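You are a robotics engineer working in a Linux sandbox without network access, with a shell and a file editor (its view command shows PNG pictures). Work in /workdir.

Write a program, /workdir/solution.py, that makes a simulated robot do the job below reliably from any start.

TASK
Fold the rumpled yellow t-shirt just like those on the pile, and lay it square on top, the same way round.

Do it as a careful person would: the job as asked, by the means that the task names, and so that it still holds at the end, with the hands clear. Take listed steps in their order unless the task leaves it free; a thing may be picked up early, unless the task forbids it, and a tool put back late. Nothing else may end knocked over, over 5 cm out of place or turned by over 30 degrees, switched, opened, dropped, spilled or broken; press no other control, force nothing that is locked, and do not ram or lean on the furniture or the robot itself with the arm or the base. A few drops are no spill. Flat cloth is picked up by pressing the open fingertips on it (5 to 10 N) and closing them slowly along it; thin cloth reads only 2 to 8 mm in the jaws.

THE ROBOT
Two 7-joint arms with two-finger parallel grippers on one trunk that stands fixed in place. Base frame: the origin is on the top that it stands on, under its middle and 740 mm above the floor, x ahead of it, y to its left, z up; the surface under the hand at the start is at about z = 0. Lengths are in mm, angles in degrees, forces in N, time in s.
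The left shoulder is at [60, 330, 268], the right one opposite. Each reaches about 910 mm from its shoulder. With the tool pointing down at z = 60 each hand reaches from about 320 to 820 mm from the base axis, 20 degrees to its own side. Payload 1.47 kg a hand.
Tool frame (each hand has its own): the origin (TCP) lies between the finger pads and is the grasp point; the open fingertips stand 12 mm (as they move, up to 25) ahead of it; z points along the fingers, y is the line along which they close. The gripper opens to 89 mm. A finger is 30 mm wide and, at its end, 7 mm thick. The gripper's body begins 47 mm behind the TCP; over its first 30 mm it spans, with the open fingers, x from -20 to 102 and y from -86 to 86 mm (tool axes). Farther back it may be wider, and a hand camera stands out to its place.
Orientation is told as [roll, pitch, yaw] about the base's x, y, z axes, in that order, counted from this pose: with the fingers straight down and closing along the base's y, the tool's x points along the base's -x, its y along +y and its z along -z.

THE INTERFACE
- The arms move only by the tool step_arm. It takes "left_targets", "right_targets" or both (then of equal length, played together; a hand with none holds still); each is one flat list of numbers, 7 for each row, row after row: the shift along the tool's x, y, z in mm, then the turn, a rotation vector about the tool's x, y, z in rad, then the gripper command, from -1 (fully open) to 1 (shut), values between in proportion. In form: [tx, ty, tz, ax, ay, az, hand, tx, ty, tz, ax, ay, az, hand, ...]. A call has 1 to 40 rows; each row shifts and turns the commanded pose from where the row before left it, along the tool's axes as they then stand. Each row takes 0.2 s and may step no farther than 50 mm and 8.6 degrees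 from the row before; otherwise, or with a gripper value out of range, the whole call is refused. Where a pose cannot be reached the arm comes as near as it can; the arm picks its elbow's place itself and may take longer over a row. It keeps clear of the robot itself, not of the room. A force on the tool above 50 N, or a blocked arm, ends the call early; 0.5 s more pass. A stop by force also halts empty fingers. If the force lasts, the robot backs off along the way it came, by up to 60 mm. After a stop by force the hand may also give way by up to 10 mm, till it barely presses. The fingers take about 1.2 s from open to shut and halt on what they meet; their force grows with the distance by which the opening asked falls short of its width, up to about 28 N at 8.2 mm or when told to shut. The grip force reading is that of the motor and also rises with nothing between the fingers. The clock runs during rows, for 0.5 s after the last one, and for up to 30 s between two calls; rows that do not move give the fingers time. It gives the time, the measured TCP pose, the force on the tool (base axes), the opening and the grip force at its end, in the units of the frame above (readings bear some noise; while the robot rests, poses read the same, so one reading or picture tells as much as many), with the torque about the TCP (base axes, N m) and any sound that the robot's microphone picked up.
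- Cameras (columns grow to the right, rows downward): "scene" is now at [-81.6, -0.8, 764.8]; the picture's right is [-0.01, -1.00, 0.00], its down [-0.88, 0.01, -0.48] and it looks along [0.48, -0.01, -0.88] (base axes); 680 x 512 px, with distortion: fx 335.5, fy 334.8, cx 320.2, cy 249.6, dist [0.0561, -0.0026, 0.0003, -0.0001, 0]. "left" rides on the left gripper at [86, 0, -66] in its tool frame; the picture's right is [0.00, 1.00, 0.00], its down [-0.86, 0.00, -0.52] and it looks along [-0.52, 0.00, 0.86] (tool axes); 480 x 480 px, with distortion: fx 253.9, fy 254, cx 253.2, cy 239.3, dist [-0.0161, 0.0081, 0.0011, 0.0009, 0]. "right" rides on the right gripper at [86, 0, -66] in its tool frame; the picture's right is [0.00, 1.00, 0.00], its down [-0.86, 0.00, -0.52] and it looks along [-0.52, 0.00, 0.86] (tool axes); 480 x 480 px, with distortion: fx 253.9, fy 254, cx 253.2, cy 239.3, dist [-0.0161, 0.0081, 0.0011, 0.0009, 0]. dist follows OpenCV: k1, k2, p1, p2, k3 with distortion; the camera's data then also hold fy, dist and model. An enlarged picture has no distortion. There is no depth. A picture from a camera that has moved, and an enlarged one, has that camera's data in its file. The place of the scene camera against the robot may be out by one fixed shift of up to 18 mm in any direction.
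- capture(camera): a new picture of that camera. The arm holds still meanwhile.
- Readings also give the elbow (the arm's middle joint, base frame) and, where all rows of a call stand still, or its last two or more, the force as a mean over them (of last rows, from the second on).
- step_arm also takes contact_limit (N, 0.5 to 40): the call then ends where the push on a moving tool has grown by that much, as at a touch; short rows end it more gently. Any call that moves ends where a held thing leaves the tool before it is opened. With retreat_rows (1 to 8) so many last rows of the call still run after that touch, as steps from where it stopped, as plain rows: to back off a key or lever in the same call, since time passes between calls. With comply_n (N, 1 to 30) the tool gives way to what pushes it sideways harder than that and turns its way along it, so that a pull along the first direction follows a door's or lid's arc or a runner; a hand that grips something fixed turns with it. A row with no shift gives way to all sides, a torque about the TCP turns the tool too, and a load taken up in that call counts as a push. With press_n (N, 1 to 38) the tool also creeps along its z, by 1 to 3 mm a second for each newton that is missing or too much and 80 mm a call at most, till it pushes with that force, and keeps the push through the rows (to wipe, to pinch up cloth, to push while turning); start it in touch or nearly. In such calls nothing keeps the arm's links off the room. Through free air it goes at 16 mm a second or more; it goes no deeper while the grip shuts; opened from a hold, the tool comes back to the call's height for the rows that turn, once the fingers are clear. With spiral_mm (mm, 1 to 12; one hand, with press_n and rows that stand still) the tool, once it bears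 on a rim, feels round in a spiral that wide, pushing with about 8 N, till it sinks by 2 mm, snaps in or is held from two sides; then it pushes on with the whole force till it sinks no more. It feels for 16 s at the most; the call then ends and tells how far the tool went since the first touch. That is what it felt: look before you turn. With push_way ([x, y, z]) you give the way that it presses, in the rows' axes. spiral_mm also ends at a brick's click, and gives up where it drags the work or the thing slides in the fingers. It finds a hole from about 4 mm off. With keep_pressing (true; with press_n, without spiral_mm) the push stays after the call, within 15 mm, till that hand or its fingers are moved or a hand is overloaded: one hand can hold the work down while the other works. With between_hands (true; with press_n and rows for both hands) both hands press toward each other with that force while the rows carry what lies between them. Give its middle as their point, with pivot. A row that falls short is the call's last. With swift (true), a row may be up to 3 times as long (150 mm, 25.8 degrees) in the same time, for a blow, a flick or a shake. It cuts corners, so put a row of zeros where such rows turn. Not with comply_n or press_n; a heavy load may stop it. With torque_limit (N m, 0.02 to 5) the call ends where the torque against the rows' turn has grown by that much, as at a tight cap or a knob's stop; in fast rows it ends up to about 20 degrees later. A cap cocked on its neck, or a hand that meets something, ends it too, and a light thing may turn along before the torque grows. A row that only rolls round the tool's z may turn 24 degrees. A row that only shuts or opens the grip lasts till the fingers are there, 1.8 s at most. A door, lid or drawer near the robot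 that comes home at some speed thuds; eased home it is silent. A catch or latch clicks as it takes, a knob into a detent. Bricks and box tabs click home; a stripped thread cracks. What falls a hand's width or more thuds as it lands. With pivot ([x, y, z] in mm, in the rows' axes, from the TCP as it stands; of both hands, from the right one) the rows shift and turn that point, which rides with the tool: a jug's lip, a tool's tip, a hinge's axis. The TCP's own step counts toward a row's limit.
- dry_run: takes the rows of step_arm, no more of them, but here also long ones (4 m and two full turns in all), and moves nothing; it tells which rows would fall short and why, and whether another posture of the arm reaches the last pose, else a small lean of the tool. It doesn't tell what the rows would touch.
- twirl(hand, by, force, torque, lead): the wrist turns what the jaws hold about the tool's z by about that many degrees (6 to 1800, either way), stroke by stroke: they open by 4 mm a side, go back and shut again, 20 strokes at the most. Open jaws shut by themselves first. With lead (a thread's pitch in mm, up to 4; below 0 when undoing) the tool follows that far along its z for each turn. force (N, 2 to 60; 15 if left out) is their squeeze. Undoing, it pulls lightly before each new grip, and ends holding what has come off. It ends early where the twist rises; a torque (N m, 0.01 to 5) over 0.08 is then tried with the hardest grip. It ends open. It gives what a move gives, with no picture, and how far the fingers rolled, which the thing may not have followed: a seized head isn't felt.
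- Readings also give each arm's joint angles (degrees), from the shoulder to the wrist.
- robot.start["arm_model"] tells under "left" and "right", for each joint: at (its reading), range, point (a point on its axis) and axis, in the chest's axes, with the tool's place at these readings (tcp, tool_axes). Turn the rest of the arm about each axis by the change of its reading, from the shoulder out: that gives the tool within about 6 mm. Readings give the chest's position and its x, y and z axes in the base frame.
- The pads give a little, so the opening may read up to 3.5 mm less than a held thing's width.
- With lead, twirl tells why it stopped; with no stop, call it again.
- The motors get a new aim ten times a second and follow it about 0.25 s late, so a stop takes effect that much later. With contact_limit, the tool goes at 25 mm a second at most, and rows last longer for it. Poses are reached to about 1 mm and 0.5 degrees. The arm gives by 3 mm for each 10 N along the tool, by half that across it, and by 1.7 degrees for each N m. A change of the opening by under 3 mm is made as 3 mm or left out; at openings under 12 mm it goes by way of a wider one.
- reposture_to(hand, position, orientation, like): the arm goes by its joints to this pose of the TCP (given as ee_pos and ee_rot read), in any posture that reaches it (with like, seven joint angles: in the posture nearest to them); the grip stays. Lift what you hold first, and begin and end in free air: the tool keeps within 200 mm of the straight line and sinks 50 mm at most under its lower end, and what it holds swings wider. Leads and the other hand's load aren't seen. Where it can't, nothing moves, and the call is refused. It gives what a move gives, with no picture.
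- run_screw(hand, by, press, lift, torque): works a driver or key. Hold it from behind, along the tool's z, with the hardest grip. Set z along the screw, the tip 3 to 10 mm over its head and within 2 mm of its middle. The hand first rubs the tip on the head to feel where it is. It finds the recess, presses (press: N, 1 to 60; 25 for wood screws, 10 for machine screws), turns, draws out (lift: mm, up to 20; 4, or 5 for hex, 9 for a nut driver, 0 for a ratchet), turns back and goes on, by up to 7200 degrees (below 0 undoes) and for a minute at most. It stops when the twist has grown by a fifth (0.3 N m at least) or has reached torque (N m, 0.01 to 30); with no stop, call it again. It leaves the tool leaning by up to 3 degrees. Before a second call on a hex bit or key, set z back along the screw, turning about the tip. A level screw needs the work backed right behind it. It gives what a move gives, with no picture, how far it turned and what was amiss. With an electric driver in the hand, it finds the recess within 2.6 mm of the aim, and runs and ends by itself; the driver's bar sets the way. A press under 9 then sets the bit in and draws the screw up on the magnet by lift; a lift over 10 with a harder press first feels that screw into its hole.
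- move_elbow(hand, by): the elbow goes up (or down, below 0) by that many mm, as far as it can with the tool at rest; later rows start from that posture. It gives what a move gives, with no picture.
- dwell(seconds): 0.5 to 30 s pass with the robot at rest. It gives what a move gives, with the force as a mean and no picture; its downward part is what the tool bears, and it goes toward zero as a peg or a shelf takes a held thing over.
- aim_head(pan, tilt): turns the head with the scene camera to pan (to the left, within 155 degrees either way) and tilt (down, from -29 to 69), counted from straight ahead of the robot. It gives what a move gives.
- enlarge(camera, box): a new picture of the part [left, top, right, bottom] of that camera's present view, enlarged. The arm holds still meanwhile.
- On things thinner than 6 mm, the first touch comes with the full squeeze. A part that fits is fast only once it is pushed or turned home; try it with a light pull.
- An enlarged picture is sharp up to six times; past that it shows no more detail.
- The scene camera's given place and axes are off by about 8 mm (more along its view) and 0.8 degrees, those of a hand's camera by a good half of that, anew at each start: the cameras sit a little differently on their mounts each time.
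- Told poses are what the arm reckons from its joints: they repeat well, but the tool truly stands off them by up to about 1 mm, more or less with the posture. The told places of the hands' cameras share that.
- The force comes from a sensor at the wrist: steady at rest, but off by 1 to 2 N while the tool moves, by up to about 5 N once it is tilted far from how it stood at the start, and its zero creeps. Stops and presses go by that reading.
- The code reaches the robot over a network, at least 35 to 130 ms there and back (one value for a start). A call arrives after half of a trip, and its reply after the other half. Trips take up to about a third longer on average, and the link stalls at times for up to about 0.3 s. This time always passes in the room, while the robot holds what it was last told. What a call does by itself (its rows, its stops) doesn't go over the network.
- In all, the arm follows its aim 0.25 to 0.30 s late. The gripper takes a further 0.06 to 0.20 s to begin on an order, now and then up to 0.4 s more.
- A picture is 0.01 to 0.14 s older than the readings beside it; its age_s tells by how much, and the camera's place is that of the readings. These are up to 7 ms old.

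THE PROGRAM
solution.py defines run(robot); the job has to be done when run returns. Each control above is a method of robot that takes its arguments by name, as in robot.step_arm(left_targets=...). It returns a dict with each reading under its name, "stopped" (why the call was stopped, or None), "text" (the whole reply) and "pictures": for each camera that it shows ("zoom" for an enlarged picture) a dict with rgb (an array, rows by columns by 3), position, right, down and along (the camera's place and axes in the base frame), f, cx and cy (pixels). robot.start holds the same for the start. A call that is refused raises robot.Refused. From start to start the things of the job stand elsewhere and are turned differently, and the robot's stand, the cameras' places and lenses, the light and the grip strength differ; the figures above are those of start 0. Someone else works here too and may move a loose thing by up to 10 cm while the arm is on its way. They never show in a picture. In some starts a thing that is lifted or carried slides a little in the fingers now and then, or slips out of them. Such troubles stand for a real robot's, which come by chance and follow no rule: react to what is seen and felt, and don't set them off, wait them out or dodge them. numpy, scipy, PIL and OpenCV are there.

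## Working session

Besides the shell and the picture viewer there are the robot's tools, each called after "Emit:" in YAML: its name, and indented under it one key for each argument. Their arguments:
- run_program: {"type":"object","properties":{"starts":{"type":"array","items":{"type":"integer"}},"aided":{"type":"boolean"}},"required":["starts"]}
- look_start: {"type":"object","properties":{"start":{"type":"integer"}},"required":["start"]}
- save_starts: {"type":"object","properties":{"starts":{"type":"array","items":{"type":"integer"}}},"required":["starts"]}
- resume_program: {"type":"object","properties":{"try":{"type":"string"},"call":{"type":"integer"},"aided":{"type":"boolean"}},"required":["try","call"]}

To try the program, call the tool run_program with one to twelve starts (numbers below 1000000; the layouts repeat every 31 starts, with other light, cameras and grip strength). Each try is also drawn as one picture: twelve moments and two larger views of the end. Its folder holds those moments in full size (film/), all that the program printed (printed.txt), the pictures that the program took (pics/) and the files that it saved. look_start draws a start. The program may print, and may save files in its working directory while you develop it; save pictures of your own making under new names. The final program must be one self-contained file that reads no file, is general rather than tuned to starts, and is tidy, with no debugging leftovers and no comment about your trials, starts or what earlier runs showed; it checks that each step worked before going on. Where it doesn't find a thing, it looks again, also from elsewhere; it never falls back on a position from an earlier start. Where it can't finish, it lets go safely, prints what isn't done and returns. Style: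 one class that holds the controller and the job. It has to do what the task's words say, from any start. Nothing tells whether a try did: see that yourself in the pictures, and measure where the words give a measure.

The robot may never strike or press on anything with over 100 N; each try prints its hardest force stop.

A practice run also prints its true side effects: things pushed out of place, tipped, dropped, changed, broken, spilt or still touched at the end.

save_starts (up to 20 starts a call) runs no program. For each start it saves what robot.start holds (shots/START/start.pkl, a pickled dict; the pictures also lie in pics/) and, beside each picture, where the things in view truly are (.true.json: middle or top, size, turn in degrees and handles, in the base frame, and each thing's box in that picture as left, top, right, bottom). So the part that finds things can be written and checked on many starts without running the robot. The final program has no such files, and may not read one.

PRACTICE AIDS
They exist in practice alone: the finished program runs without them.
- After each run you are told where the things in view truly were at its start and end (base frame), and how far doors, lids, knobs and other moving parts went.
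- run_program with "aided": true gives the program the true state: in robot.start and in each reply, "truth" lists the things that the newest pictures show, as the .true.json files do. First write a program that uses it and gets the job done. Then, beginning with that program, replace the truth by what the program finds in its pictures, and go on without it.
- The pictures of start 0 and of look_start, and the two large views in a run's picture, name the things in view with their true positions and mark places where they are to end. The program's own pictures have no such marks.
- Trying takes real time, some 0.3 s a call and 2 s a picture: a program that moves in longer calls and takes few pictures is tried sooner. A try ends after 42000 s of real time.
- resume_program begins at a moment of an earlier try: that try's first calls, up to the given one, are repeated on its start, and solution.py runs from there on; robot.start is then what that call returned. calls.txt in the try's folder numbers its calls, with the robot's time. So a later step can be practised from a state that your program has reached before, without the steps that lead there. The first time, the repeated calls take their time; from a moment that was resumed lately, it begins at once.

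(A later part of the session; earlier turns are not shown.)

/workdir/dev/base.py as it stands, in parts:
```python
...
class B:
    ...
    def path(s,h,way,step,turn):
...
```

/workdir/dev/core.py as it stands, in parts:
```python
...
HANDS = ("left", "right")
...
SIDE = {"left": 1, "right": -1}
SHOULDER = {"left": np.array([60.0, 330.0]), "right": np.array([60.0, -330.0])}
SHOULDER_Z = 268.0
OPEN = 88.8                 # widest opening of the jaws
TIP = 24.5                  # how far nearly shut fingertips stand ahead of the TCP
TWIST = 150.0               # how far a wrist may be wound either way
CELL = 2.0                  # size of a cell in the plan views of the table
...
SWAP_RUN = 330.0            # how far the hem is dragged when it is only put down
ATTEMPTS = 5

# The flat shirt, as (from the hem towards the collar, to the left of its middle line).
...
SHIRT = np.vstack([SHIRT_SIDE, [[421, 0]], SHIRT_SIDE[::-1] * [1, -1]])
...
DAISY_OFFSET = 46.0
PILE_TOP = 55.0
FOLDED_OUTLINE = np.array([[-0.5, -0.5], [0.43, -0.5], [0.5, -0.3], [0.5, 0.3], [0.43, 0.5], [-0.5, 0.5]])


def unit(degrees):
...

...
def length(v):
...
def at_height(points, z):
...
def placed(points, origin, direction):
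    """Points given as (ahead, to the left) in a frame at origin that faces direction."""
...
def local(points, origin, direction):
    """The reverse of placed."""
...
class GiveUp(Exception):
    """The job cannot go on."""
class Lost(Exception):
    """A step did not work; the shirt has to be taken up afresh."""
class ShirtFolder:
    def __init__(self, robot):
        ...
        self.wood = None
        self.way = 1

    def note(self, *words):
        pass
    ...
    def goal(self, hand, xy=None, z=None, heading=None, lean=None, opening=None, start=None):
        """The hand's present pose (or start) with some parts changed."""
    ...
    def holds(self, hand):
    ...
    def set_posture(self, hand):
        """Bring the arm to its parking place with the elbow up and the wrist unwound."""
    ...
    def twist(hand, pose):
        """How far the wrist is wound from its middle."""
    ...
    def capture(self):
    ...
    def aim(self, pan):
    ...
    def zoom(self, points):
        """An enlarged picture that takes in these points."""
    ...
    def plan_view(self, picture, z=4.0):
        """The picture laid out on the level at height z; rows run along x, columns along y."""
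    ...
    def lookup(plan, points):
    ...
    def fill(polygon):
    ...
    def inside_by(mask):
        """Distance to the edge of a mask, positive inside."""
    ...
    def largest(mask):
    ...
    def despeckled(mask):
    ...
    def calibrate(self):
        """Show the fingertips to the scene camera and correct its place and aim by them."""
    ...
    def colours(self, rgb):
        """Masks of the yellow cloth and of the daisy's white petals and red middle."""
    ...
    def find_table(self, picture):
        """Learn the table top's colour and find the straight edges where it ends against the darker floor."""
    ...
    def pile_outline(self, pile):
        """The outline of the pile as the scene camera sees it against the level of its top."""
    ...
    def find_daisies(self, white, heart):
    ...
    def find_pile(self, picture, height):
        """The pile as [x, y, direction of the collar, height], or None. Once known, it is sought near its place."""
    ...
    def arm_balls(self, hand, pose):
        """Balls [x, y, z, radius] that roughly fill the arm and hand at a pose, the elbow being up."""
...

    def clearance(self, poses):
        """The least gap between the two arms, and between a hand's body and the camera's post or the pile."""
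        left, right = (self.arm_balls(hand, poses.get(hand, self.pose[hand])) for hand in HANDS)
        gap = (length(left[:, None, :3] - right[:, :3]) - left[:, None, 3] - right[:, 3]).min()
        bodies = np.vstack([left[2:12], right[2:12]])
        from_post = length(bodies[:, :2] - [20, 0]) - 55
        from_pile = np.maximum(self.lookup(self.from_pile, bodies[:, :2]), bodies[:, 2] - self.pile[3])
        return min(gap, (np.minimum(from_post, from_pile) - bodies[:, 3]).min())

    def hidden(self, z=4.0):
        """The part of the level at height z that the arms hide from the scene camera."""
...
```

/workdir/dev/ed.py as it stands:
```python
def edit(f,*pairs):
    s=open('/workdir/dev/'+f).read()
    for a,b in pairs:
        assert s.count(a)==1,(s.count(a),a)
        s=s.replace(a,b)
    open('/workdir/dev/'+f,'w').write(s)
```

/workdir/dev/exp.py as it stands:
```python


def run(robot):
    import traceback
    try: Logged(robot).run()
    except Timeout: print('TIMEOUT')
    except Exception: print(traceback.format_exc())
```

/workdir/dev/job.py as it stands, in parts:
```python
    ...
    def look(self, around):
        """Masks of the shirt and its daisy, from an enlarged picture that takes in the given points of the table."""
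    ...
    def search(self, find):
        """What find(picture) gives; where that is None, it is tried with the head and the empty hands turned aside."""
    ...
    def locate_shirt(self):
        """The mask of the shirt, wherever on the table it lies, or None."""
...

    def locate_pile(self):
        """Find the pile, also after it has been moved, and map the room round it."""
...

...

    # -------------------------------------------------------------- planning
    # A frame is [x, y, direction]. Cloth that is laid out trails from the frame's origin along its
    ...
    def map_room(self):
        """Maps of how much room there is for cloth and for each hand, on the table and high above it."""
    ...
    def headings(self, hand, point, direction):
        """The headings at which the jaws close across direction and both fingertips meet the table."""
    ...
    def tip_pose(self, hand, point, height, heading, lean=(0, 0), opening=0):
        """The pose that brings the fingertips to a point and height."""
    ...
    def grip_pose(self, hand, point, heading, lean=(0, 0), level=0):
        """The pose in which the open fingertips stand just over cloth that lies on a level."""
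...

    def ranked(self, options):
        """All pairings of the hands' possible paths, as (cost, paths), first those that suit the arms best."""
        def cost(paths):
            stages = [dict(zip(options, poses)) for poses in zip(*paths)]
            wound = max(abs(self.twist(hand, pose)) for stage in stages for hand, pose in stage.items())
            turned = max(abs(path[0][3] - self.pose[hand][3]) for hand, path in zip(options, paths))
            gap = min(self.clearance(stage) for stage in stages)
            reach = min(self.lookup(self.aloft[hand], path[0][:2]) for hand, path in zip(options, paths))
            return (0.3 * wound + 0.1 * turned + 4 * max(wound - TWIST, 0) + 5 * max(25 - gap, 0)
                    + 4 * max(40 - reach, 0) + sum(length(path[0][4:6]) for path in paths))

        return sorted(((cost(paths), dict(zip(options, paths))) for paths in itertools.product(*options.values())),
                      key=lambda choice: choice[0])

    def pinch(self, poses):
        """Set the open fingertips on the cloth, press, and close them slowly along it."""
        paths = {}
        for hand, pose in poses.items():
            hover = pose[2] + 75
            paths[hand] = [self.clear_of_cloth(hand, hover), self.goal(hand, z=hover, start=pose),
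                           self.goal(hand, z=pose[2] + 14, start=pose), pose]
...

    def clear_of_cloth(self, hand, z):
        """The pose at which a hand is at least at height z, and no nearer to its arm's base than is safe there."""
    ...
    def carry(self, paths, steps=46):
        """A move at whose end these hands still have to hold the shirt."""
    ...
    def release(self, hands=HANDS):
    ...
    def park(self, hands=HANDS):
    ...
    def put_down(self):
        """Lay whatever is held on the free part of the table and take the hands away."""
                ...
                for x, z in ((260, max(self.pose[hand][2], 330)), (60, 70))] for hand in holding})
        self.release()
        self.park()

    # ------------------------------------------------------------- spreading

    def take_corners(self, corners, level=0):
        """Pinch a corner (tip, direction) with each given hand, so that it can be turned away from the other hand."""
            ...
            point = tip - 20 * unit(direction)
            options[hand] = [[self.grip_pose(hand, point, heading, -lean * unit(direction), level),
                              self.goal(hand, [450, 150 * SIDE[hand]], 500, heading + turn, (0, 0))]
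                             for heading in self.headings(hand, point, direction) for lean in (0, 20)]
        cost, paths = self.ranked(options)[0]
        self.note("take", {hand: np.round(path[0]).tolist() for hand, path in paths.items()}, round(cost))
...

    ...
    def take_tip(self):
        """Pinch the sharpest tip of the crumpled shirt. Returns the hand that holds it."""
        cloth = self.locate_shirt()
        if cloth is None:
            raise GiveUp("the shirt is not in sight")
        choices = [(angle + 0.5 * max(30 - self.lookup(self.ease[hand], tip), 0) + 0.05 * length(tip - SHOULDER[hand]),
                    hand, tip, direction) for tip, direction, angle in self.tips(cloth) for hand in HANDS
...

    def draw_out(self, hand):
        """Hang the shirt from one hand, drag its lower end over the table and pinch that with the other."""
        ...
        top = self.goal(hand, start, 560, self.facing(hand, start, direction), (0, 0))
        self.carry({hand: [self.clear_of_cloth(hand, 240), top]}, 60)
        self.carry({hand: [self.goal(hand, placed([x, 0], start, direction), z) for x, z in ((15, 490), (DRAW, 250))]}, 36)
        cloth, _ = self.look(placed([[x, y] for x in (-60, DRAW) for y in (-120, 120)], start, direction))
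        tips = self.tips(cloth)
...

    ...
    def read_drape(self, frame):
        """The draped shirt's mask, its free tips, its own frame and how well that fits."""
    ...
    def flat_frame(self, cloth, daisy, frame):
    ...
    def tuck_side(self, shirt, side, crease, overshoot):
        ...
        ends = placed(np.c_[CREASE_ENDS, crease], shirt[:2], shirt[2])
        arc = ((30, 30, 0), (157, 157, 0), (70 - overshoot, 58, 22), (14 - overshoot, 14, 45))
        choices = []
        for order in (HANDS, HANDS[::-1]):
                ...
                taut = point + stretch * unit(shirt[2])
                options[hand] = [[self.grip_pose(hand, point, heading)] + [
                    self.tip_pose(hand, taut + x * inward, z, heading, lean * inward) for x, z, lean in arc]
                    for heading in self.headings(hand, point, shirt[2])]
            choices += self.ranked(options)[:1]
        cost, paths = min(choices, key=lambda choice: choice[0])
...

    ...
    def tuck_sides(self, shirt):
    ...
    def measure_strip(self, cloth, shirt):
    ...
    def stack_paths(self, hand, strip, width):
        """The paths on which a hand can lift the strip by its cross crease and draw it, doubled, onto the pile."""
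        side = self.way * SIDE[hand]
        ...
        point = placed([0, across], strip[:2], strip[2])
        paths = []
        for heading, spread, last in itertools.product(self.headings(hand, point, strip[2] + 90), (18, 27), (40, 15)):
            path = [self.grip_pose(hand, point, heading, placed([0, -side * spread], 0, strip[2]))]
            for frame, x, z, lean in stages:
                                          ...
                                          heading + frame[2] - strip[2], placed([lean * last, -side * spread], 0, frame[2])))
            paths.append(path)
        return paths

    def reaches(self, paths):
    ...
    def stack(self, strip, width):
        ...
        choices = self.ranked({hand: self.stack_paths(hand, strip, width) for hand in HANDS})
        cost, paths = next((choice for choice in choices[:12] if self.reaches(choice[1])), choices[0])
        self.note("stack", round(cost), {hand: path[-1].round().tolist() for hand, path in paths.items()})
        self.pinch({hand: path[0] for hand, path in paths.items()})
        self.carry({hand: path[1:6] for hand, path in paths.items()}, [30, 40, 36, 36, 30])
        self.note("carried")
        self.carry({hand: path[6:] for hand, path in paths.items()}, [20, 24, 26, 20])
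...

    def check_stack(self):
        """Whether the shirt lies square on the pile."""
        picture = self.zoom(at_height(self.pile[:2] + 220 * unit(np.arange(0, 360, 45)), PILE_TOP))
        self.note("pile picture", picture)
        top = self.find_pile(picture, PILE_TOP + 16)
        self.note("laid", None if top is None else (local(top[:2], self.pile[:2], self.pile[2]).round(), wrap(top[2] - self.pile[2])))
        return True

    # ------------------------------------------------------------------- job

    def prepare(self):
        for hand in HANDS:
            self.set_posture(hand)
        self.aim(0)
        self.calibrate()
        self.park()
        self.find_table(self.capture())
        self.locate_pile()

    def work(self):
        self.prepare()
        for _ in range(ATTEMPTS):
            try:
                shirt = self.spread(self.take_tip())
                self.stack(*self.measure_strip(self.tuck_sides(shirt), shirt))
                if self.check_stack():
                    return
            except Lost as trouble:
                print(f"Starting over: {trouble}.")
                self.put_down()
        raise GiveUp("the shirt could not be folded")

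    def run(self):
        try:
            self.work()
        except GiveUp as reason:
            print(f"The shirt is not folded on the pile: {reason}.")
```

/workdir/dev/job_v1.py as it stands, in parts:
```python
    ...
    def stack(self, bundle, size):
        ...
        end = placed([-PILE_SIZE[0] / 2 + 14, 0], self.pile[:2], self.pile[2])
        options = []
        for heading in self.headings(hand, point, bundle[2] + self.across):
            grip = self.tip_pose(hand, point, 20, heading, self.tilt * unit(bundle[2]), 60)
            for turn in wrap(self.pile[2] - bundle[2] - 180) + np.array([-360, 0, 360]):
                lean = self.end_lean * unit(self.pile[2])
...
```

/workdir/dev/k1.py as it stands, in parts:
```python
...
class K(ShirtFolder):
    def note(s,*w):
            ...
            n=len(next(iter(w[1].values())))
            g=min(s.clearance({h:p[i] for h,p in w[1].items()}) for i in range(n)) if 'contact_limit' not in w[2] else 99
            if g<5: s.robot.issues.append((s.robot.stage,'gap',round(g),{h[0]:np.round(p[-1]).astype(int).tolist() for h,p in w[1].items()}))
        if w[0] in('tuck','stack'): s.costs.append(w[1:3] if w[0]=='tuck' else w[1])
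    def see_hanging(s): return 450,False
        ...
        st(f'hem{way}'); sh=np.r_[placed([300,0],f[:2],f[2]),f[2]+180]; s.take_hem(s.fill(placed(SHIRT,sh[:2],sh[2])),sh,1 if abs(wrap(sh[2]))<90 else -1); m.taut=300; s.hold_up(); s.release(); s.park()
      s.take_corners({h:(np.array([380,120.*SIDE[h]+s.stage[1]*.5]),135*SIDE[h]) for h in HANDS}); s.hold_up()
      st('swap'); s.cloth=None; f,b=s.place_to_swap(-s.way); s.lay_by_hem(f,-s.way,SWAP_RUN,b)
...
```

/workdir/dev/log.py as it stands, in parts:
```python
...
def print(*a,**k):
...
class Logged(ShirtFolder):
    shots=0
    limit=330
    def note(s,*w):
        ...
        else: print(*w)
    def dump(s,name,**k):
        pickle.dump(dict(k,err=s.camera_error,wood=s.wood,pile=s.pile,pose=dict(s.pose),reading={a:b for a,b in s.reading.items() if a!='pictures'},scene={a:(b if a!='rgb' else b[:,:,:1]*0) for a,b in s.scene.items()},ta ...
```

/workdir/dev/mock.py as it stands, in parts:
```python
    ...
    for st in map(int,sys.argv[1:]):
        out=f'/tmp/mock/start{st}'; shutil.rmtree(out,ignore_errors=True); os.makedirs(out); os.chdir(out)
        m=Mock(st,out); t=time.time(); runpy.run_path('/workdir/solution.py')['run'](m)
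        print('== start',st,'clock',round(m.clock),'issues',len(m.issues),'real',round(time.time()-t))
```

```bash
cd /workdir/dev; cat > /tmp/e.py <<'EOF'
from ed import edit
edit('core.py',('''    def clearance(self, poses):
        """The least gap between the two arms, and between a hand's body and the camera's post or the pile."""
        left, right = (self.arm_balls(hand, poses.get(hand, self.pose[hand])) for hand in HANDS)
        gap = (length(left[:, None, :3] - right[:, :3]) - left[:, None, 3] - right[:, 3]).min()
        bodies = np.vstack([left[2:12], right[2:12]])
        from_post = length(bodies[:, :2] - [20, 0]) - 55
        from_pile = np.maximum(self.lookup(self.from_pile, bodies[:, :2]), bodies[:, 2] - self.pile[3])
        return min(gap, (np.minimum(from_post, from_pile) - bodies[:, 3]).min())
''','''    def clearance(self, left, right):
        """For each stage of the arms' balls, the least gap between them, or to the camera's post or the pile."""
        gaps = length(left[:, :, None, :3] - right[:, None, :, :3]) - left[:, :, None, 3] - right[:, None, :, 3]
        gaps[:, 16:] -= SHOULDER_MARGIN
        gaps[:, :, 16:] -= SHOULDER_MARGIN
        bodies = np.concatenate(np.broadcast_arrays(left[:, 2:12], right[:, 2:12]), 1)
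        from_post = length(bodies[..., :2] - [20, 0]) - 55
        from_pile = np.maximum(self.lookup(self.from_pile, bodies[..., :2]), bodies[..., 2] - self.pile[3])
        return np.minimum(gaps.min((1, 2)), (np.minimum(from_post, from_pile) - bodies[..., 3]).min(1))
'''),('''SHOULDER_Z = 268.0
''','''SHOULDER_Z = 268.0
SHOULDER_MARGIN = 25.0      # the robot keeps this much more room round an upper arm than it fills
'''),('ATTEMPTS = 5\n','''ATTEMPTS = 10
LAST_START = 700.0          # the time after which no new attempt is begun
'''))
s=open('job.py').read()
a=s.index('    def ranked'); b=s.index('    def pinch')
s=s[:a]+'''    def ranked(self, options):
        """All pairings of the hands' possible paths, as (cost, paths), first those that suit the arms best.

        Each hand's options are (how much it is disliked, path).
        """
        def rated(hand, dislike, path):
            wound = max(abs(self.twist(hand, pose)) for pose in path)
            cost = (dislike + 0.2 * wound + 4 * max(wound - TWIST, 0) + 0.06 * abs(path[0][3] - self.pose[hand][3])
                    + 4 * max(40 - self.lookup(self.aloft[hand], path[0][:2]), 0))
            return cost, path, np.array([self.arm_balls(hand, pose) for pose in path])

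        choices = []
        for left, right in itertools.product(*([rated(hand, *option) for option in options.get(hand, [(0, [self.pose[hand]])])]
                                               for hand in HANDS)):
            gaps = self.clearance(left[2], right[2])
            cost = left[0] + right[0] + max(25 - gaps.min(), 0) + 4 * np.maximum(5 - gaps, 0).sum()
            choices.append((cost, {hand: option[1] for hand, option in zip(HANDS, (left, right)) if hand in options}))
        return sorted(choices, key=lambda choice: choice[0])

'''+s[b:]
a=s.index('    def locate_pile'); b=s.index('    # -------------------------------------------------------------- planning')
s=s[:a]+'''    def see_pile(self, picture):
        rough = self.find_pile(picture, PILE_TOP)
        if rough is None:
            return None
        picture = self.zoom(at_height(rough[:2] + 200 * unit(np.arange(0, 360, 45)), PILE_TOP))
        self.note("pile picture", picture)
        return self.find_pile(picture, PILE_TOP)

    def locate_pile(self):
        """Find the pile, also after it has been moved, and map the room round it."""
        pile = self.search(self.see_pile)
        if pile is None:
            raise GiveUp("the pile is not in sight") if self.pile is None else Lost("the pile is covered")
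        self.pile = pile
        self.map_room()

    def watch_pile(self):
        """Follow the pile if someone has moved it."""
        picture = self.capture()
        rough = self.find_pile(picture, PILE_TOP)
        if rough is not None and length(rough[:2] - self.pile[:2]) > 25:
            pile = self.see_pile(picture)
            if pile is not None:
                self.pile = pile
                self.map_room()

'''+s[b:]
a=s.index('    def check_stack')
s=s[:a]+'''    def check_stack(self):
        """See that the shirt's daisy lies over the pile's, and that no cloth sticks out."""
        picture = self.zoom(at_height(self.pile[:2] + 230 * unit(np.arange(0, 360, 45)), PILE_TOP))
        self.note("pile picture", picture)
        top = self.pile + [0, 0, 0, FOLDED_HEIGHT]
        yellow, white, heart = self.colours(self.plan_view(picture, top[3]))
        offsets = [local(daisy, top[:2], top[2]) + [DAISY_OFFSET, 0] for daisy in self.find_daisies(white, heart)]
        beyond = -self.inside_by(self.fill(self.pile_outline(top)))
        cloth = self.largest(self.despeckled(yellow) & ~self.hidden(top[3]))
        self.note("laid", np.round(offsets), [(d, (cloth & (beyond > d)).sum() * CELL ** 2) for d in (10, 15, 20, 25, 30)])
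        if not offsets or np.abs(offsets).max(1).min() > 35:
            raise Lost("the shirt does not lie square on the pile")
        if (cloth & (beyond > 30)).sum() * CELL ** 2 > 100:
            raise Lost("cloth sticks out of the pile")

    # ------------------------------------------------------------------- job

    def prepare(self):
        for hand in HANDS:
            self.set_posture(hand)
        self.aim(0)
        self.calibrate()
        self.park()
        self.find_table(self.capture())
        self.locate_pile()

    def work(self):
        self.prepare()
        for _ in range(ATTEMPTS):
            try:
                shirt = self.spread(self.take_tip())
                self.stack(*self.measure_strip(self.tuck_sides(shirt), shirt))
                self.check_stack()
                return
            except Lost as trouble:
                print(f"Starting over: {trouble}.")
                self.put_down()
            if self.reading["clock"] > LAST_START:
                break
        raise GiveUp("it could not be folded neatly")

    def run(self):
        try:
            self.work()
        except (GiveUp, self.robot.Refused) as reason:
            print(f"The shirt is not folded on the pile: {reason}.")
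            if any(self.holds(hand) for hand in self.pose):
                self.put_down()
'''
open('job.py','w').write(s)
edit('core.py',('''PILE_TOP = 55.0
''','''PILE_TOP = 55.0
FOLDED_HEIGHT = 18.0
'''))
edit('job.py',('''            options[hand] = [[self.grip_pose(hand, point, heading, -lean * unit(direction), level),
                              self.goal(hand, [450, 150 * SIDE[hand]], 500, heading + turn, (0, 0))]
                             for heading in self.headings(hand, point, direction) for lean in (0, 20)]
''','''            options[hand] = [(lean, [self.grip_pose(hand, point, heading, -lean * unit(direction), level),
                                     self.goal(hand, [450, 150 * SIDE[hand]], 500, heading + turn, (0, 0))])
                             for heading in self.headings(hand, point, direction) for lean in (0, 20)]
'''),('''        arc = ((30, 30, 0), (157, 157, 0), (70 - overshoot, 58, 22), (14 - overshoot, 14, 45))
''','''        arc = ((30, 30, 0), (157, 157, 0), (70 - overshoot, 58, 0.5), (14 - overshoot, 14, 1))
'''),('''                options[hand] = [[self.grip_pose(hand, point, heading)] + [
                    self.tip_pose(hand, taut + x * inward, z, heading, lean * inward) for x, z, lean in arc]
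                    for heading in self.headings(hand, point, shirt[2])]
''','''                options[hand] = [(45 - lean, [self.grip_pose(hand, point, heading)] + [
                    self.tip_pose(hand, taut + x * inward, z, heading, share * lean * inward) for x, z, share in arc])
                    for heading in self.headings(hand, point, shirt[2]) for lean in (45, 33, 20)]
'''),('''        """The paths on which a hand can lift the strip by its cross crease and draw it, doubled, onto the pile."""''',
'''        """The options for a hand to lift the strip by its cross crease and draw it, doubled, onto the pile."""'''),
('''        paths = []
        for heading, spread, last in itertools.product(self.headings(hand, point, strip[2] + 90), (18, 27), (40, 15)):
''','''        options = []
        for heading, spread, last in itertools.product(self.headings(hand, point, strip[2] + 90), (18, 27),
                                                       (40, 25, 10, -5, -20, -35)):
'''),('''            paths.append(path)
        return paths
''','''            options.append((2 * spread - last, path))
        return options
'''),('''        cloth = self.locate_shirt()
        if cloth is None:
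            raise GiveUp("the shirt is not in sight")
''','''        self.watch_pile()
        cloth = self.locate_shirt()
        if cloth is None:
            return self.take_off_pile()
'''),('''    def draw_out(self, hand):''','''    def take_off_pile(self):
        """Pinch the shirt where it has been laid on the pile. Returns the hand that holds it."""
        if not self.over_pile:
            raise GiveUp("the shirt is not in sight")
        hand = min(HANDS, key=lambda hand: length(self.pile[:2] - SHOULDER[hand]))
        tip = placed([90, 50 * self.way * SIDE[hand]], self.pile[:2], self.pile[2])
        self.take_corners({hand: (tip, self.pile[2])}, self.pile[3] + FOLDED_HEIGHT + 10)
        return hand

    def draw_out(self, hand):'''),('''        self.carry({hand: path[1:6] for hand, path in paths.items()}, [30, 40, 36, 36, 30])
''','''        self.over_pile = True
        self.carry({hand: path[1:6] for hand, path in paths.items()}, [30, 40, 36, 36, 30])
'''),('''            self.release()
            self.park()
            cloth, _, shirt, matched = self.read_drape(frame)
''','''            self.release()
            self.park()
            self.watch_pile()
            cloth, _, shirt, matched = self.read_drape(frame)
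'''),('''        self.release()
        self.park()
        return self.look(placed(SHIRT, frame[:2], frame[2]))
''','''        self.release()
        self.park()
        self.watch_pile()
        return self.look(placed(SHIRT, frame[:2], frame[2]))
'''),('''        self.carry({hand: [self.clear_of_cloth(hand, 240), top]}, 60)
''','''        self.carry({hand: [self.clear_of_cloth(hand, 240), top]}, 60)
        self.over_pile = False
'''),('choices[:12]','choices[:20]'))
edit('core.py',('''        self.way = 1
''','''        self.way = 1
        self.over_pile = False
'''))
edit('k1.py',("s.clearance({h:p[i] for h,p in w[1].items()}) for","s.clearance(*[s.arm_balls(h,w[1][h][i] if h in w[1] else s.pose[h])[None] for h in HANDS])[0] for"),("if g<5:","if g<-8:"),("if w[0] in('tuck','stack'): s.costs.append(w[1:3] if w[0]=='tuck' else w[1])","if w[0] in('tuck','stack'): s.costs.append(w[1:3])"),("120.*SIDE[h]+s.stage[1]*.5]),135","160.*SIDE[h]+s.stage[1]*.5]),135"))
EOF
PYTHONPATH=. python3 /tmp/e.py; (python3 k1.py $(seq 0 15) > /tmp/k1a.txt 2>&1 &  python3 k1.py $(seq 16 30) > /tmp/k1b.txt 2>&1; wait); cat /tmp/k1a.txt /tmp/k1b.txt | sed 's/\.0,/,/g; s/pile err.*//' | cut -c1-190
```

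```text
== 0 way 1 t 13 176 [(1, 22), (-1, 23), (108, {'left': [219, -163, 91, -119, 22, -43, 0.0], 'right': [182, -262, 97, -119, 31, 4, 0.0]})] 
     stack short l [204, -133, 203.0] 4 1 [28, 70, 100, 94, 103, -94, -174]
     stack gap -27 {'l': [370, 340, 330, 0, 0, 0, 50], 'r': [370, -340, 330, 0, 0, 0, 50]}
== 1 way 1 t 13 170 [(1, 145), (-1, 56), (64, {'left': [420, -331, 93, -22, 32, 30, 0.0], 'right': [535, -384, 93, -22, -2, 44, 0.0]})] 
     drape-1 gap -8 {'l': [343, 352, 36, 110, 0, 0, 0], 'r': [673, -40, 36, 150, 0, 0, 0]}
     stack gap -31 {'l': [389, -338, 135, -22, 32, 30, 30], 'r': [536, -415, 136, -22, -2, 44, 30]}
     stack gap -19 {'l': [370, 340, 330, 0, 0, 0, 50], 'r': [370, -340, 330, 0, 0, 0, 50]}
== 2 way 1 t 13 168 [(1, 22), (-1, 23), (104, {'left': [192, -235, 98, -59, 18, -10, 0.0], 'right': [252, -344, 94, -59, 25, 36, 0.0]})] 
     stack gap -9 {'l': [178, -227, 145, -59, 18, -10, 30], 'r': [251, -372, 140, -59, 25, 36, 30]}
== 3 way 1 t 13 167 [(1, 22), (-1, 22), (102, {'left': [212, -297, 98, -87, -4, -18, 0.0], 'right': [210, -423, 94, -87, 39, 20, 0.0]})] 
== 4 way 1 t 13 168 [(1, 45), (-1, 23), (127, {'left': [184, -144, 96, -94, 8, -28, 0.0], 'right': [188, -256, 98, -94, 26, 16, 0.0]})] 
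     stack gap -18 {'l': [370, 340, 330, 0, 0, 0, 50], 'r': [370, -340, 330, 0, 0, 0, 50]}
== 5 way 1 t 13 171 [(1, 22), (-1, 22), (65, {'left': [247, -264, 93, 65, 29, -33, 0.0], 'right': [218, -378, 98, -115, 44, -1, 0.0]})] 
== 6 way 1 t 13 167 [(1, 68), (-1, 22), (45, {'left': [398, -278, 93, -69, 44, -2, 0.0], 'right': [441, -389, 93, -69, 31, 31, 0.0]})] 
== 7 way 1 t 13 173 [(1, 21), (-1, 21), (74, {'left': [250, -176, 91, -108, 29, -38, 0.0], 'right': [230, -287, 99, -108, 44, 4, 0.0]})] 
     stack gap -10 {'l': [229, -150, 133, -108, 29, -38, 30], 'r': [236, -281, 154, -108, 44, 4, 30]}
     stack short l [229, -150, 218.0] 16 3 [34, 65, 90, 77, 113, -94, -174]
     stack gap -15 {'l': [370, 340, 330, 0, 0, 0, 50], 'r': [370, -340, 330, 0, 0, 0, 50]}
== 8 way -1 t 13 165 [(1, 22), (-1, 22), (57, {'left': [377, 579, 93, 110, -31, -31, 0.0], 'right': [409, 449, 87, 110, -44, 3, 0.0]})] 
== 9 way 1 t 13 168 [(1, 21), (-1, 21), (88, {'left': [281, -347, 98, -65, 17, -12, 0.0], 'right': [321, -460, 93, -65, 29, 33, 0.0]})] 
== 10 way -1 t 13 169 [(1, 58), (-1, 21), (312, {'left': [705, 25, 99, 6, -28, 7, 0.0], 'right': [595, -4, 93, 6, 14, 42, 0.0]})] 
     stack gap -11 {'l': [685, 216, 334, 6, -27, -3, 0], 'r': [572, 199, 332, 6, 18, 2, 0]}
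     stack gap -12 {'l': [705, 25, 99, 6, -28, 7, 0], 'r': [595, -4, 93, 6, 14, 42, 0]}
     stack gap -13 {'l': [370, 340, 330, 0, 0, 0, 50], 'r': [370, -340, 330, 0, 0, 0, 50]}
== 11 way -1 t 13 167 [(1, 22), (-1, 22), (57, {'left': [394, 538, 93, 117, -28, -34, 0.0], 'right': [437, 413, 90, -63, -44, -2, 0.0]})] 
== 12 way 1 t 13 168 [(1, 22), (-1, 22), (119, {'left': [178, -257, 97, -88, -19, -19, 0.0], 'right': [178, -386, 93, -88, 39, 19, 0.0]})] 
== 13 way 1 t 13 169 [(1, 22), (-1, 22), (87, {'left': [217, -320, 98, -112, 2, -20, 0.0], 'right': [174, -439, 95, -112, 44, 1, 0.0]})] 
== 14 way 1 t 13 170 [(1, 147), (-1, 84), (51, {'left': [269, -210, 93, -96, 38, -22, 0.0], 'right': [272, -328, 99, -96, 42, 14, 0.0]})] 
     tuck2 gap -16 {'l': [202, -61, 79, 24, -13, 30, 24], 'r': [559, 85, 72, 24, -18, 41, 24]}
     tuck2 gap -17 {'l': [370, 340, 330, 0, 0, 0, 50], 'r': [370, -340, 330, 0, 0, 0, 50]}
     stack gap -15 {'l': [242, -194, 136, -96, 38, -22, 30], 'r': [268, -339, 153, -96, 42, 14, 30]}
== 15 way -1 t 13 167 [(1, 22), (-1, 22), (57, {'left': [384, 525, 93, 107, -33, -29, 0.0], 'right': [411, 397, 91, 107, -43, 6, 0.0]})] 
== 16 way 1 t 13 168 [(1, 22), (-1, 22), (102, {'left': [220, -380, 98, -94, -6, -18, 0.0], 'right': [196, -500, 93, -94, 41, 15, 0.0]})] 
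== 17 way -1 t 13 165 [(1, 22), (-1, 22), (58, {'left': [507, 377, 93, 61, -44, 4, 0.0], 'right': [450, 273, 93, 61, -26, 35, 0.0]})] 
== 18 way 1 t 13 168 [(1, 32), (-1, 86), (115, {'left': [216, -332, 98, -61, 5, -18, 0.0], 'right': [259, -445, 93, -61, 26, 35, 0.0]})] 
== 19 way 1 t 13 172 [(1, 141), (-1, 105), (139, {'left': [205, -116, 95, 72, 16, -33, 0.0], 'right': [187, -230, 98, 72, 1, 19, 0.0]})] 
== 20 way 1 t 13 171 [(1, 22), (-1, 22), (56, {'left': [306, -277, 93, 64, 28, -34, 0.0], 'right': [267, -389, 99, -116, 44, -1, 0.0]})] 
== 21 way 1 t 13 168 [(1, 24), (-1, 22), (56, {'left': [299, -182, 93, -97, 38, -23, 0.0], 'right': [297, -303, 98, -97, 43, 22, 0.0]})] 
== 22 way 1 t 13 167 [(1, 22), (-1, 22), (132, {'left': [192, -299, 94, -72, -28, -28, 0.0], 'right': [207, -426, 93, -72, 33, 29, 0.0]})] 
== 23 way -1 t 13 164 [(1, 65), (-1, 32), (176, {'left': [493, 238, 93, -107, -44, -6, 0.0], 'right': [459, 124, 93, -107, -33, 29, 0.0]})] 
     stack gap -9 {'l': [370, 340, 330, 0, 0, 0, 50], 'r': [370, -340, 330, 0, 0, 0, 50]}
== 24 way 1 t 13 168 [(1, 22), (-1, 22), (79, {'left': [242, -330, 95, -106, 17, -33, 0.0], 'right': [212, -454, 96, -106, 43, 6, 0.0]})] 
== 25 way 1 t 13 167 [(1, 46), (-1, 22), (75, {'left': [221, -214, 96, -77, 28, -12, 0.0], 'right': [256, -332, 97, -77, 35, 27, 0.0]})] 
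== 26 way 1 t 13 166 [(1, 109), (-1, 116), (117, {'left': [198, -475, 95, -72, -13, -23, 0.0], 'right': [213, -599, 93, -72, 32, 30, 0.0]})] 
     stack gap -12 {'l': [370, 340, 330, 0, 0, 0, 50], 'r': [370, -340, 330, 0, 0, 0, 50]}
== 27 way 1 t 13 170 [(1, 297), (-1, 23), (69, {'left': [289, -40, 93, 80, 36, -25, 0.0], 'right': [272, -153, 96, -100, 43, 11, 0.0]})] 
     stack gap -18 {'l': [370, 340, 330, 0, 0, 0, 50], 'r': [370, -340, 330, 0, 0, 0, 50]}
== 28 way 1 t 13 164 [(1, 26), (-1, 21), (70, {'left': [294, -274, 96, -78, 28, -12, 0.0], 'right': [317, -393, 94, -78, 35, 26, 0.0]})] 
== 29 way 1 t 13 172 [(1, 224), (-1, 37), (64, {'left': [299, -118, 93, 86, 39, -20, 0.0], 'right': [300, -234, 98, 86, 41, 15, 0.0]})] 
     stack gap -15 {'l': [370, 340, 330, 0, 0, 0, 50], 'r': [370, -340, 330, 0, 0, 0, 50]}
== 30 way 1 t 13 168 [(1, 21), (-1, 21), (103, {'left': [263, -313, 98, -63, 4, -18, 0.0], 'right': [301, -427, 93, -63, 28, 34, 0.0]})] 
```

```bash
cd /workdir/dev; cat > /tmp/e.py <<'EOF'
from ed import edit
edit('log.py',('limit=330','limit=260'),('''    def dump(s''','''    def check_stack(s):
        try: super().check_stack(); print('CHECK OK')
        except Lost as e: print('CHECK FAILED',e)
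    def dump(s'''))
EOF
PYTHONPATH=. python3 /tmp/e.py; cat core.py job.py log.py exp.py > ../solution.py
cat > m2.py <<'EOF'
import mock,sys,os,runpy,shutil,numpy as np,traceback
st=int(sys.argv[1]); out=f'/tmp/mock/start{st}'; shutil.rmtree(out,ignore_errors=True); os.makedirs(out); os.chdir(out)
G={}; exec(open('/workdir/solution.py').read().replace('> 478','> 400'),G)
if len(sys.argv)>2:
    m=mock.Mock(st,out,flat=np.array([400,0,0.])); s=G['Logged'](m); s.prepare()
    c,d=s.look(G['placed'](G['SHIRT'],np.array([185,0]),0)); sh,ok=s.flat_frame(c,d,np.array([185,0,0.])); print(sh,ok)
    for f in (lambda:s.stack(*s.measure_strip(s.tuck_sides(sh),sh)),lambda:s.stack(np.r_[sh[:2]+[208,0],0],177),s.check_stack,s.take_off_pile,s.put_down,s.take_tip,s.put_down):
        try: f()
        except G['Lost'] as e: print('lost',e)
else:
    m=mock.Mock(st,out); G['run'](m)
print(m.clock,len(m.issues))
EOF
(python3 m2.py 3 & python3 m2.py 5 flat; wait); for s in 3 5; do grep -v "^t=\|^     [lr] \|^zoom\|^dump\|^fingertip" /tmp/mock/start$s/log.txt | cut -c1-200 | tail -70; echo; done
```

```text
[ 1.84164928e+02  1.34191447e-01 -2.50000000e-01] False
lost the pile is covered
91.00000000000044 0
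260.399999999995 0
pile [ 299.8 -352.3    2.1] 0.98 daisy [ 254. -354.]
take {'left': [369.0, 36.0, 31.0, 29.0, 0.0, 0.0, 50.0]} 25
place [304.   0.  90.] 0 [107. 191.  69.  49. 156.  53. 160.]
take {'right': [294.0, 191.0, 30.0, 73.0, -0.0, -0.0, 50.0]} 35
hanging 327 222.0 1216.0
place [460.  12. -90.] 1 [ 45.  52.  88. 204. 150.  94. 160.]
take {'left': [459.0, 29.0, 31.0, -58.0, -0.0, 0.0, 50.0]} 34
hanging 436 326.0 0.0
place [280.  72.   0.] 52 [ 91.  49.  46. 102. 104. 154. 137.]
match [175. 268. -46.] 376 [-105.  196.]
take {'left': [576.0, 190.0, 30.0, 25.0, 0.0, 0.0, 50.0]} 35
hanging 476 386.0 5452.0
place [604. 204. 180.] 610 [ 69.  39.  46.  44. 111.  33.  56.]
pile [ 299.8 -352.3    2.1] 0.98 daisy [ 254. -354.]
match [249. 230.  -4.] 749 [355. -26.]
take {'left': [275.0, 374.0, 31.0, -49.0, -0.0, 0.0, 50.0], 'right': [260.0, 81.0, 30.0, 41.0, -0.0, -0.0, 50.0]} 31
hanging 289 440.0 0.0
place [196.   0.   0.] 4 [ 43.  58. 281.  53.  74. 114.  55.  60. 114.  55.]
pile [ 299.8 -352.3    2.1] 0.98 daisy [ 254. -354.]
flat [203.   0.   0.] 814 0.993 8508.0 [296.   0.]
tuck 1 22
edge 1 [94. 87. 88. 83. 82. 82. 76. 80. 76. 80. 76. 79. 78. 79. 80. 79. 84. 80.
 88.] [85. 79.]
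tuck -1 22
edge 1 [96. 87. 88. 86. 83. 84. 80. 82. 80. 84. 82. 82. 82. 85. 84. 82. 84. 78.
 78.] [88. 79.]
edge -1 [-82. -75. -76. -72. -70. -70. -66. -68. -66. -68. -66. -68. -66. -66.
 -67. -66. -69. -68. -76.] [-74. -66.]
strip -0.1 -13 417 [162. 145.]
Starting over: the folded sides did not leave an even strip.
pile [ 299.8 -352.3    2.1] 0.98 daisy [ 254. -354.]
take {'right': [221.0, -66.0, 31.0, 55.0, -0.0, -0.0, 50.0]} 17
place [460.  12. -90.] 1 [ 45.  52.  88. 204. 150.  94. 160.]
take {'left': [477.0, -2.0, 30.0, -116.0, 0.0, 0.0, 50.0]} 40
hanging 452 314.0 0.0
place [280.  84.   0.] 71 [ 95.  46.  50. 114. 116. 161. 143.]
match [ 226. -147.   72.] 351 [ -54. -231.]
take {'left': [548.0, 102.0, 30.0, 5.0, 0.0, 0.0, 50.0]} 33
hanging 355 466.0 8776.0
place [616.   0. 180.] 740 [62. 32. 35. 79. 79. 30. 30.]
pile [ 299.8 -352.3    2.1] 0.98 daisy [ 254. -354.]
match [355. -53.   9.] 209 [261.  53.]
Starting over: the shirt's hem did not come free.
pile [ 299.8 -352.3    2.1] 0.98 daisy [ 254. -354.]
take {'right': [594.0, -162.0, 31.0, -46.0, 0.0, -0.0, 50.0]} 26
place [460.  12. -90.] 1 [ 45.  52.  88. 204. 150.  94. 160.]
take {'left': [450.0, -21.0, 30.0, -73.0, -0.0, 0.0, 50.0]} 36
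hanging 425 286.0 1732.0
place [280.  72.   0.] 52 [ 97.  50.  52. 142. 144. 177. 158.]
match [ 207. -153.   69.] 429 [ -73. -225.]
take {'left': [542.0, 75.0, 30.0, -9.0, 0.0, -0.0, 50.0]} 57
hanging 332 508.0 9544.0
place [604.   0. 180.] 204 [74. 44. 47. 66. 66. 35. 35.]
pile [ 299.8 -352.3    2.1] 0.98 daisy [ 254. -354.]
match [ 528. -231. -244.] 380 [ 76. 231.]
Starting over: the shirt's hem did not come free.
pile [ 299.8 -352.3    2.1] 0.98 daisy [ 254. -354.]
take {'left': [300.0, 127.0, 30.0, -58.0, -0.0, 0.0, 50.0]} 17
place [304.   0.  90.] 0 [107. 191.  69.  49. 156.  53. 160.]
take {'right': [326.0, -3.0, 30.0, 112.0, 0.0, -0.0, 50.0]} 38
hanging 416 274.0 3808.0
place [280.  60.   0.] 37 [ 89.  54.  44. 154. 156. 183. 167.]
match [ 398. -134.  113.] 327 [ 118. -194.]
take {'left': [520.0, 96.0, 30.0, -7.0, 0.0, -0.0, 50.0]} 33
hanging 335 486.0 8912.0
place [604.   0. 180.] 284 [74. 44. 47. 66. 66. 33. 33.]
pile [ 299.8 -352.3    2.1] 0.98 daisy [ 254. -354.]
match [ 492. -222. -250.] 335 [112. 222.]
Starting over: the shirt's hem did not come free.
TIMEOUT

calibration [ 1.  -0.5 -1.  -0.4 -1.9  0.4  2.   0.7  0.1  0.  -0.1 -0.2 -1.1 -0.4
  0.  -0.1  0.6 -0.3] [-1.0878e+01 -3.9230e+00  2.5600e-01 -1.0000e-03  6.0000e-03 -4.0000e-03]
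edge 0.0 526 442.5
edge 90.0 259 535.5
edge 180.0 366 331.5
edge 270.0 225 661.5
pile [ 315.7 -360.6  335.3] 0.98 daisy [ 274. -341.]
pile [ 315.9 -361.1  335. ] 1.0 daisy [ 274. -342.]
place [364.  84.   0.] 78 [ 54. 129.  42.  54.  54. 114. 100.]
flat [184.   0.  -0.] 1614 1.0 0.0 
tuck 1 22
edge 1 [94. 89. 89. 82. 83. 81. 77. 79. 75. 79. 75. 79. 77. 78. 78. 78. 80. 76.
 78.] [87. 74.]
tuck -1 22
edge 1 [92. 89. 91. 83. 83. 83. 79. 81. 79. 81. 79. 81. 80. 82. 81. 80. 80. 76.
 78.] [88. 77.]
edge -1 [-87. -76. -80. -74. -76. -76. -74. -76. -72. -78. -76. -80. -81. -83.
 -85. -87. -89. -95. -97.] [-73. -89.]
strip -2.3 -13 417 [161. 166.]
pile [ 315.7 -360.6  335.3] 0.98 daisy [ 274. -341.]
pile [ 315.9 -361.1  335. ] 1.0 daisy [ 274. -342.]
place [364.  84.   0.] 78 [ 54. 129.  42.  54.  54. 114. 100.]
dry ok
stack 71 {'left': [245.0, -270.0, 93.0, 65.0, 29.0, -33.0, 0.0], 'right': [222.0, -371.0, 99.0, -115.0, 44.0, -1.0, 0.0]}
laid [] [(10, np.float64(0.0)), (15, np.float64(0.0)), (20, np.float64(0.0)), (25, np.float64(0.0)), (30, np.float64(0.0))]
CHECK FAILED the shirt does not lie square on the pile
take {'right': [358.0, -436.0, 114.0, -25.0, 0.0, -0.0, 50.0]} 25
   TEXT 
pile [ 315.7 -360.6  335.3] 0.98 daisy [ 274. -341.]
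take {'left': [422.0, 102.0, 30.0, -23.0, -0.0, 0.0, 50.0]} 15
```

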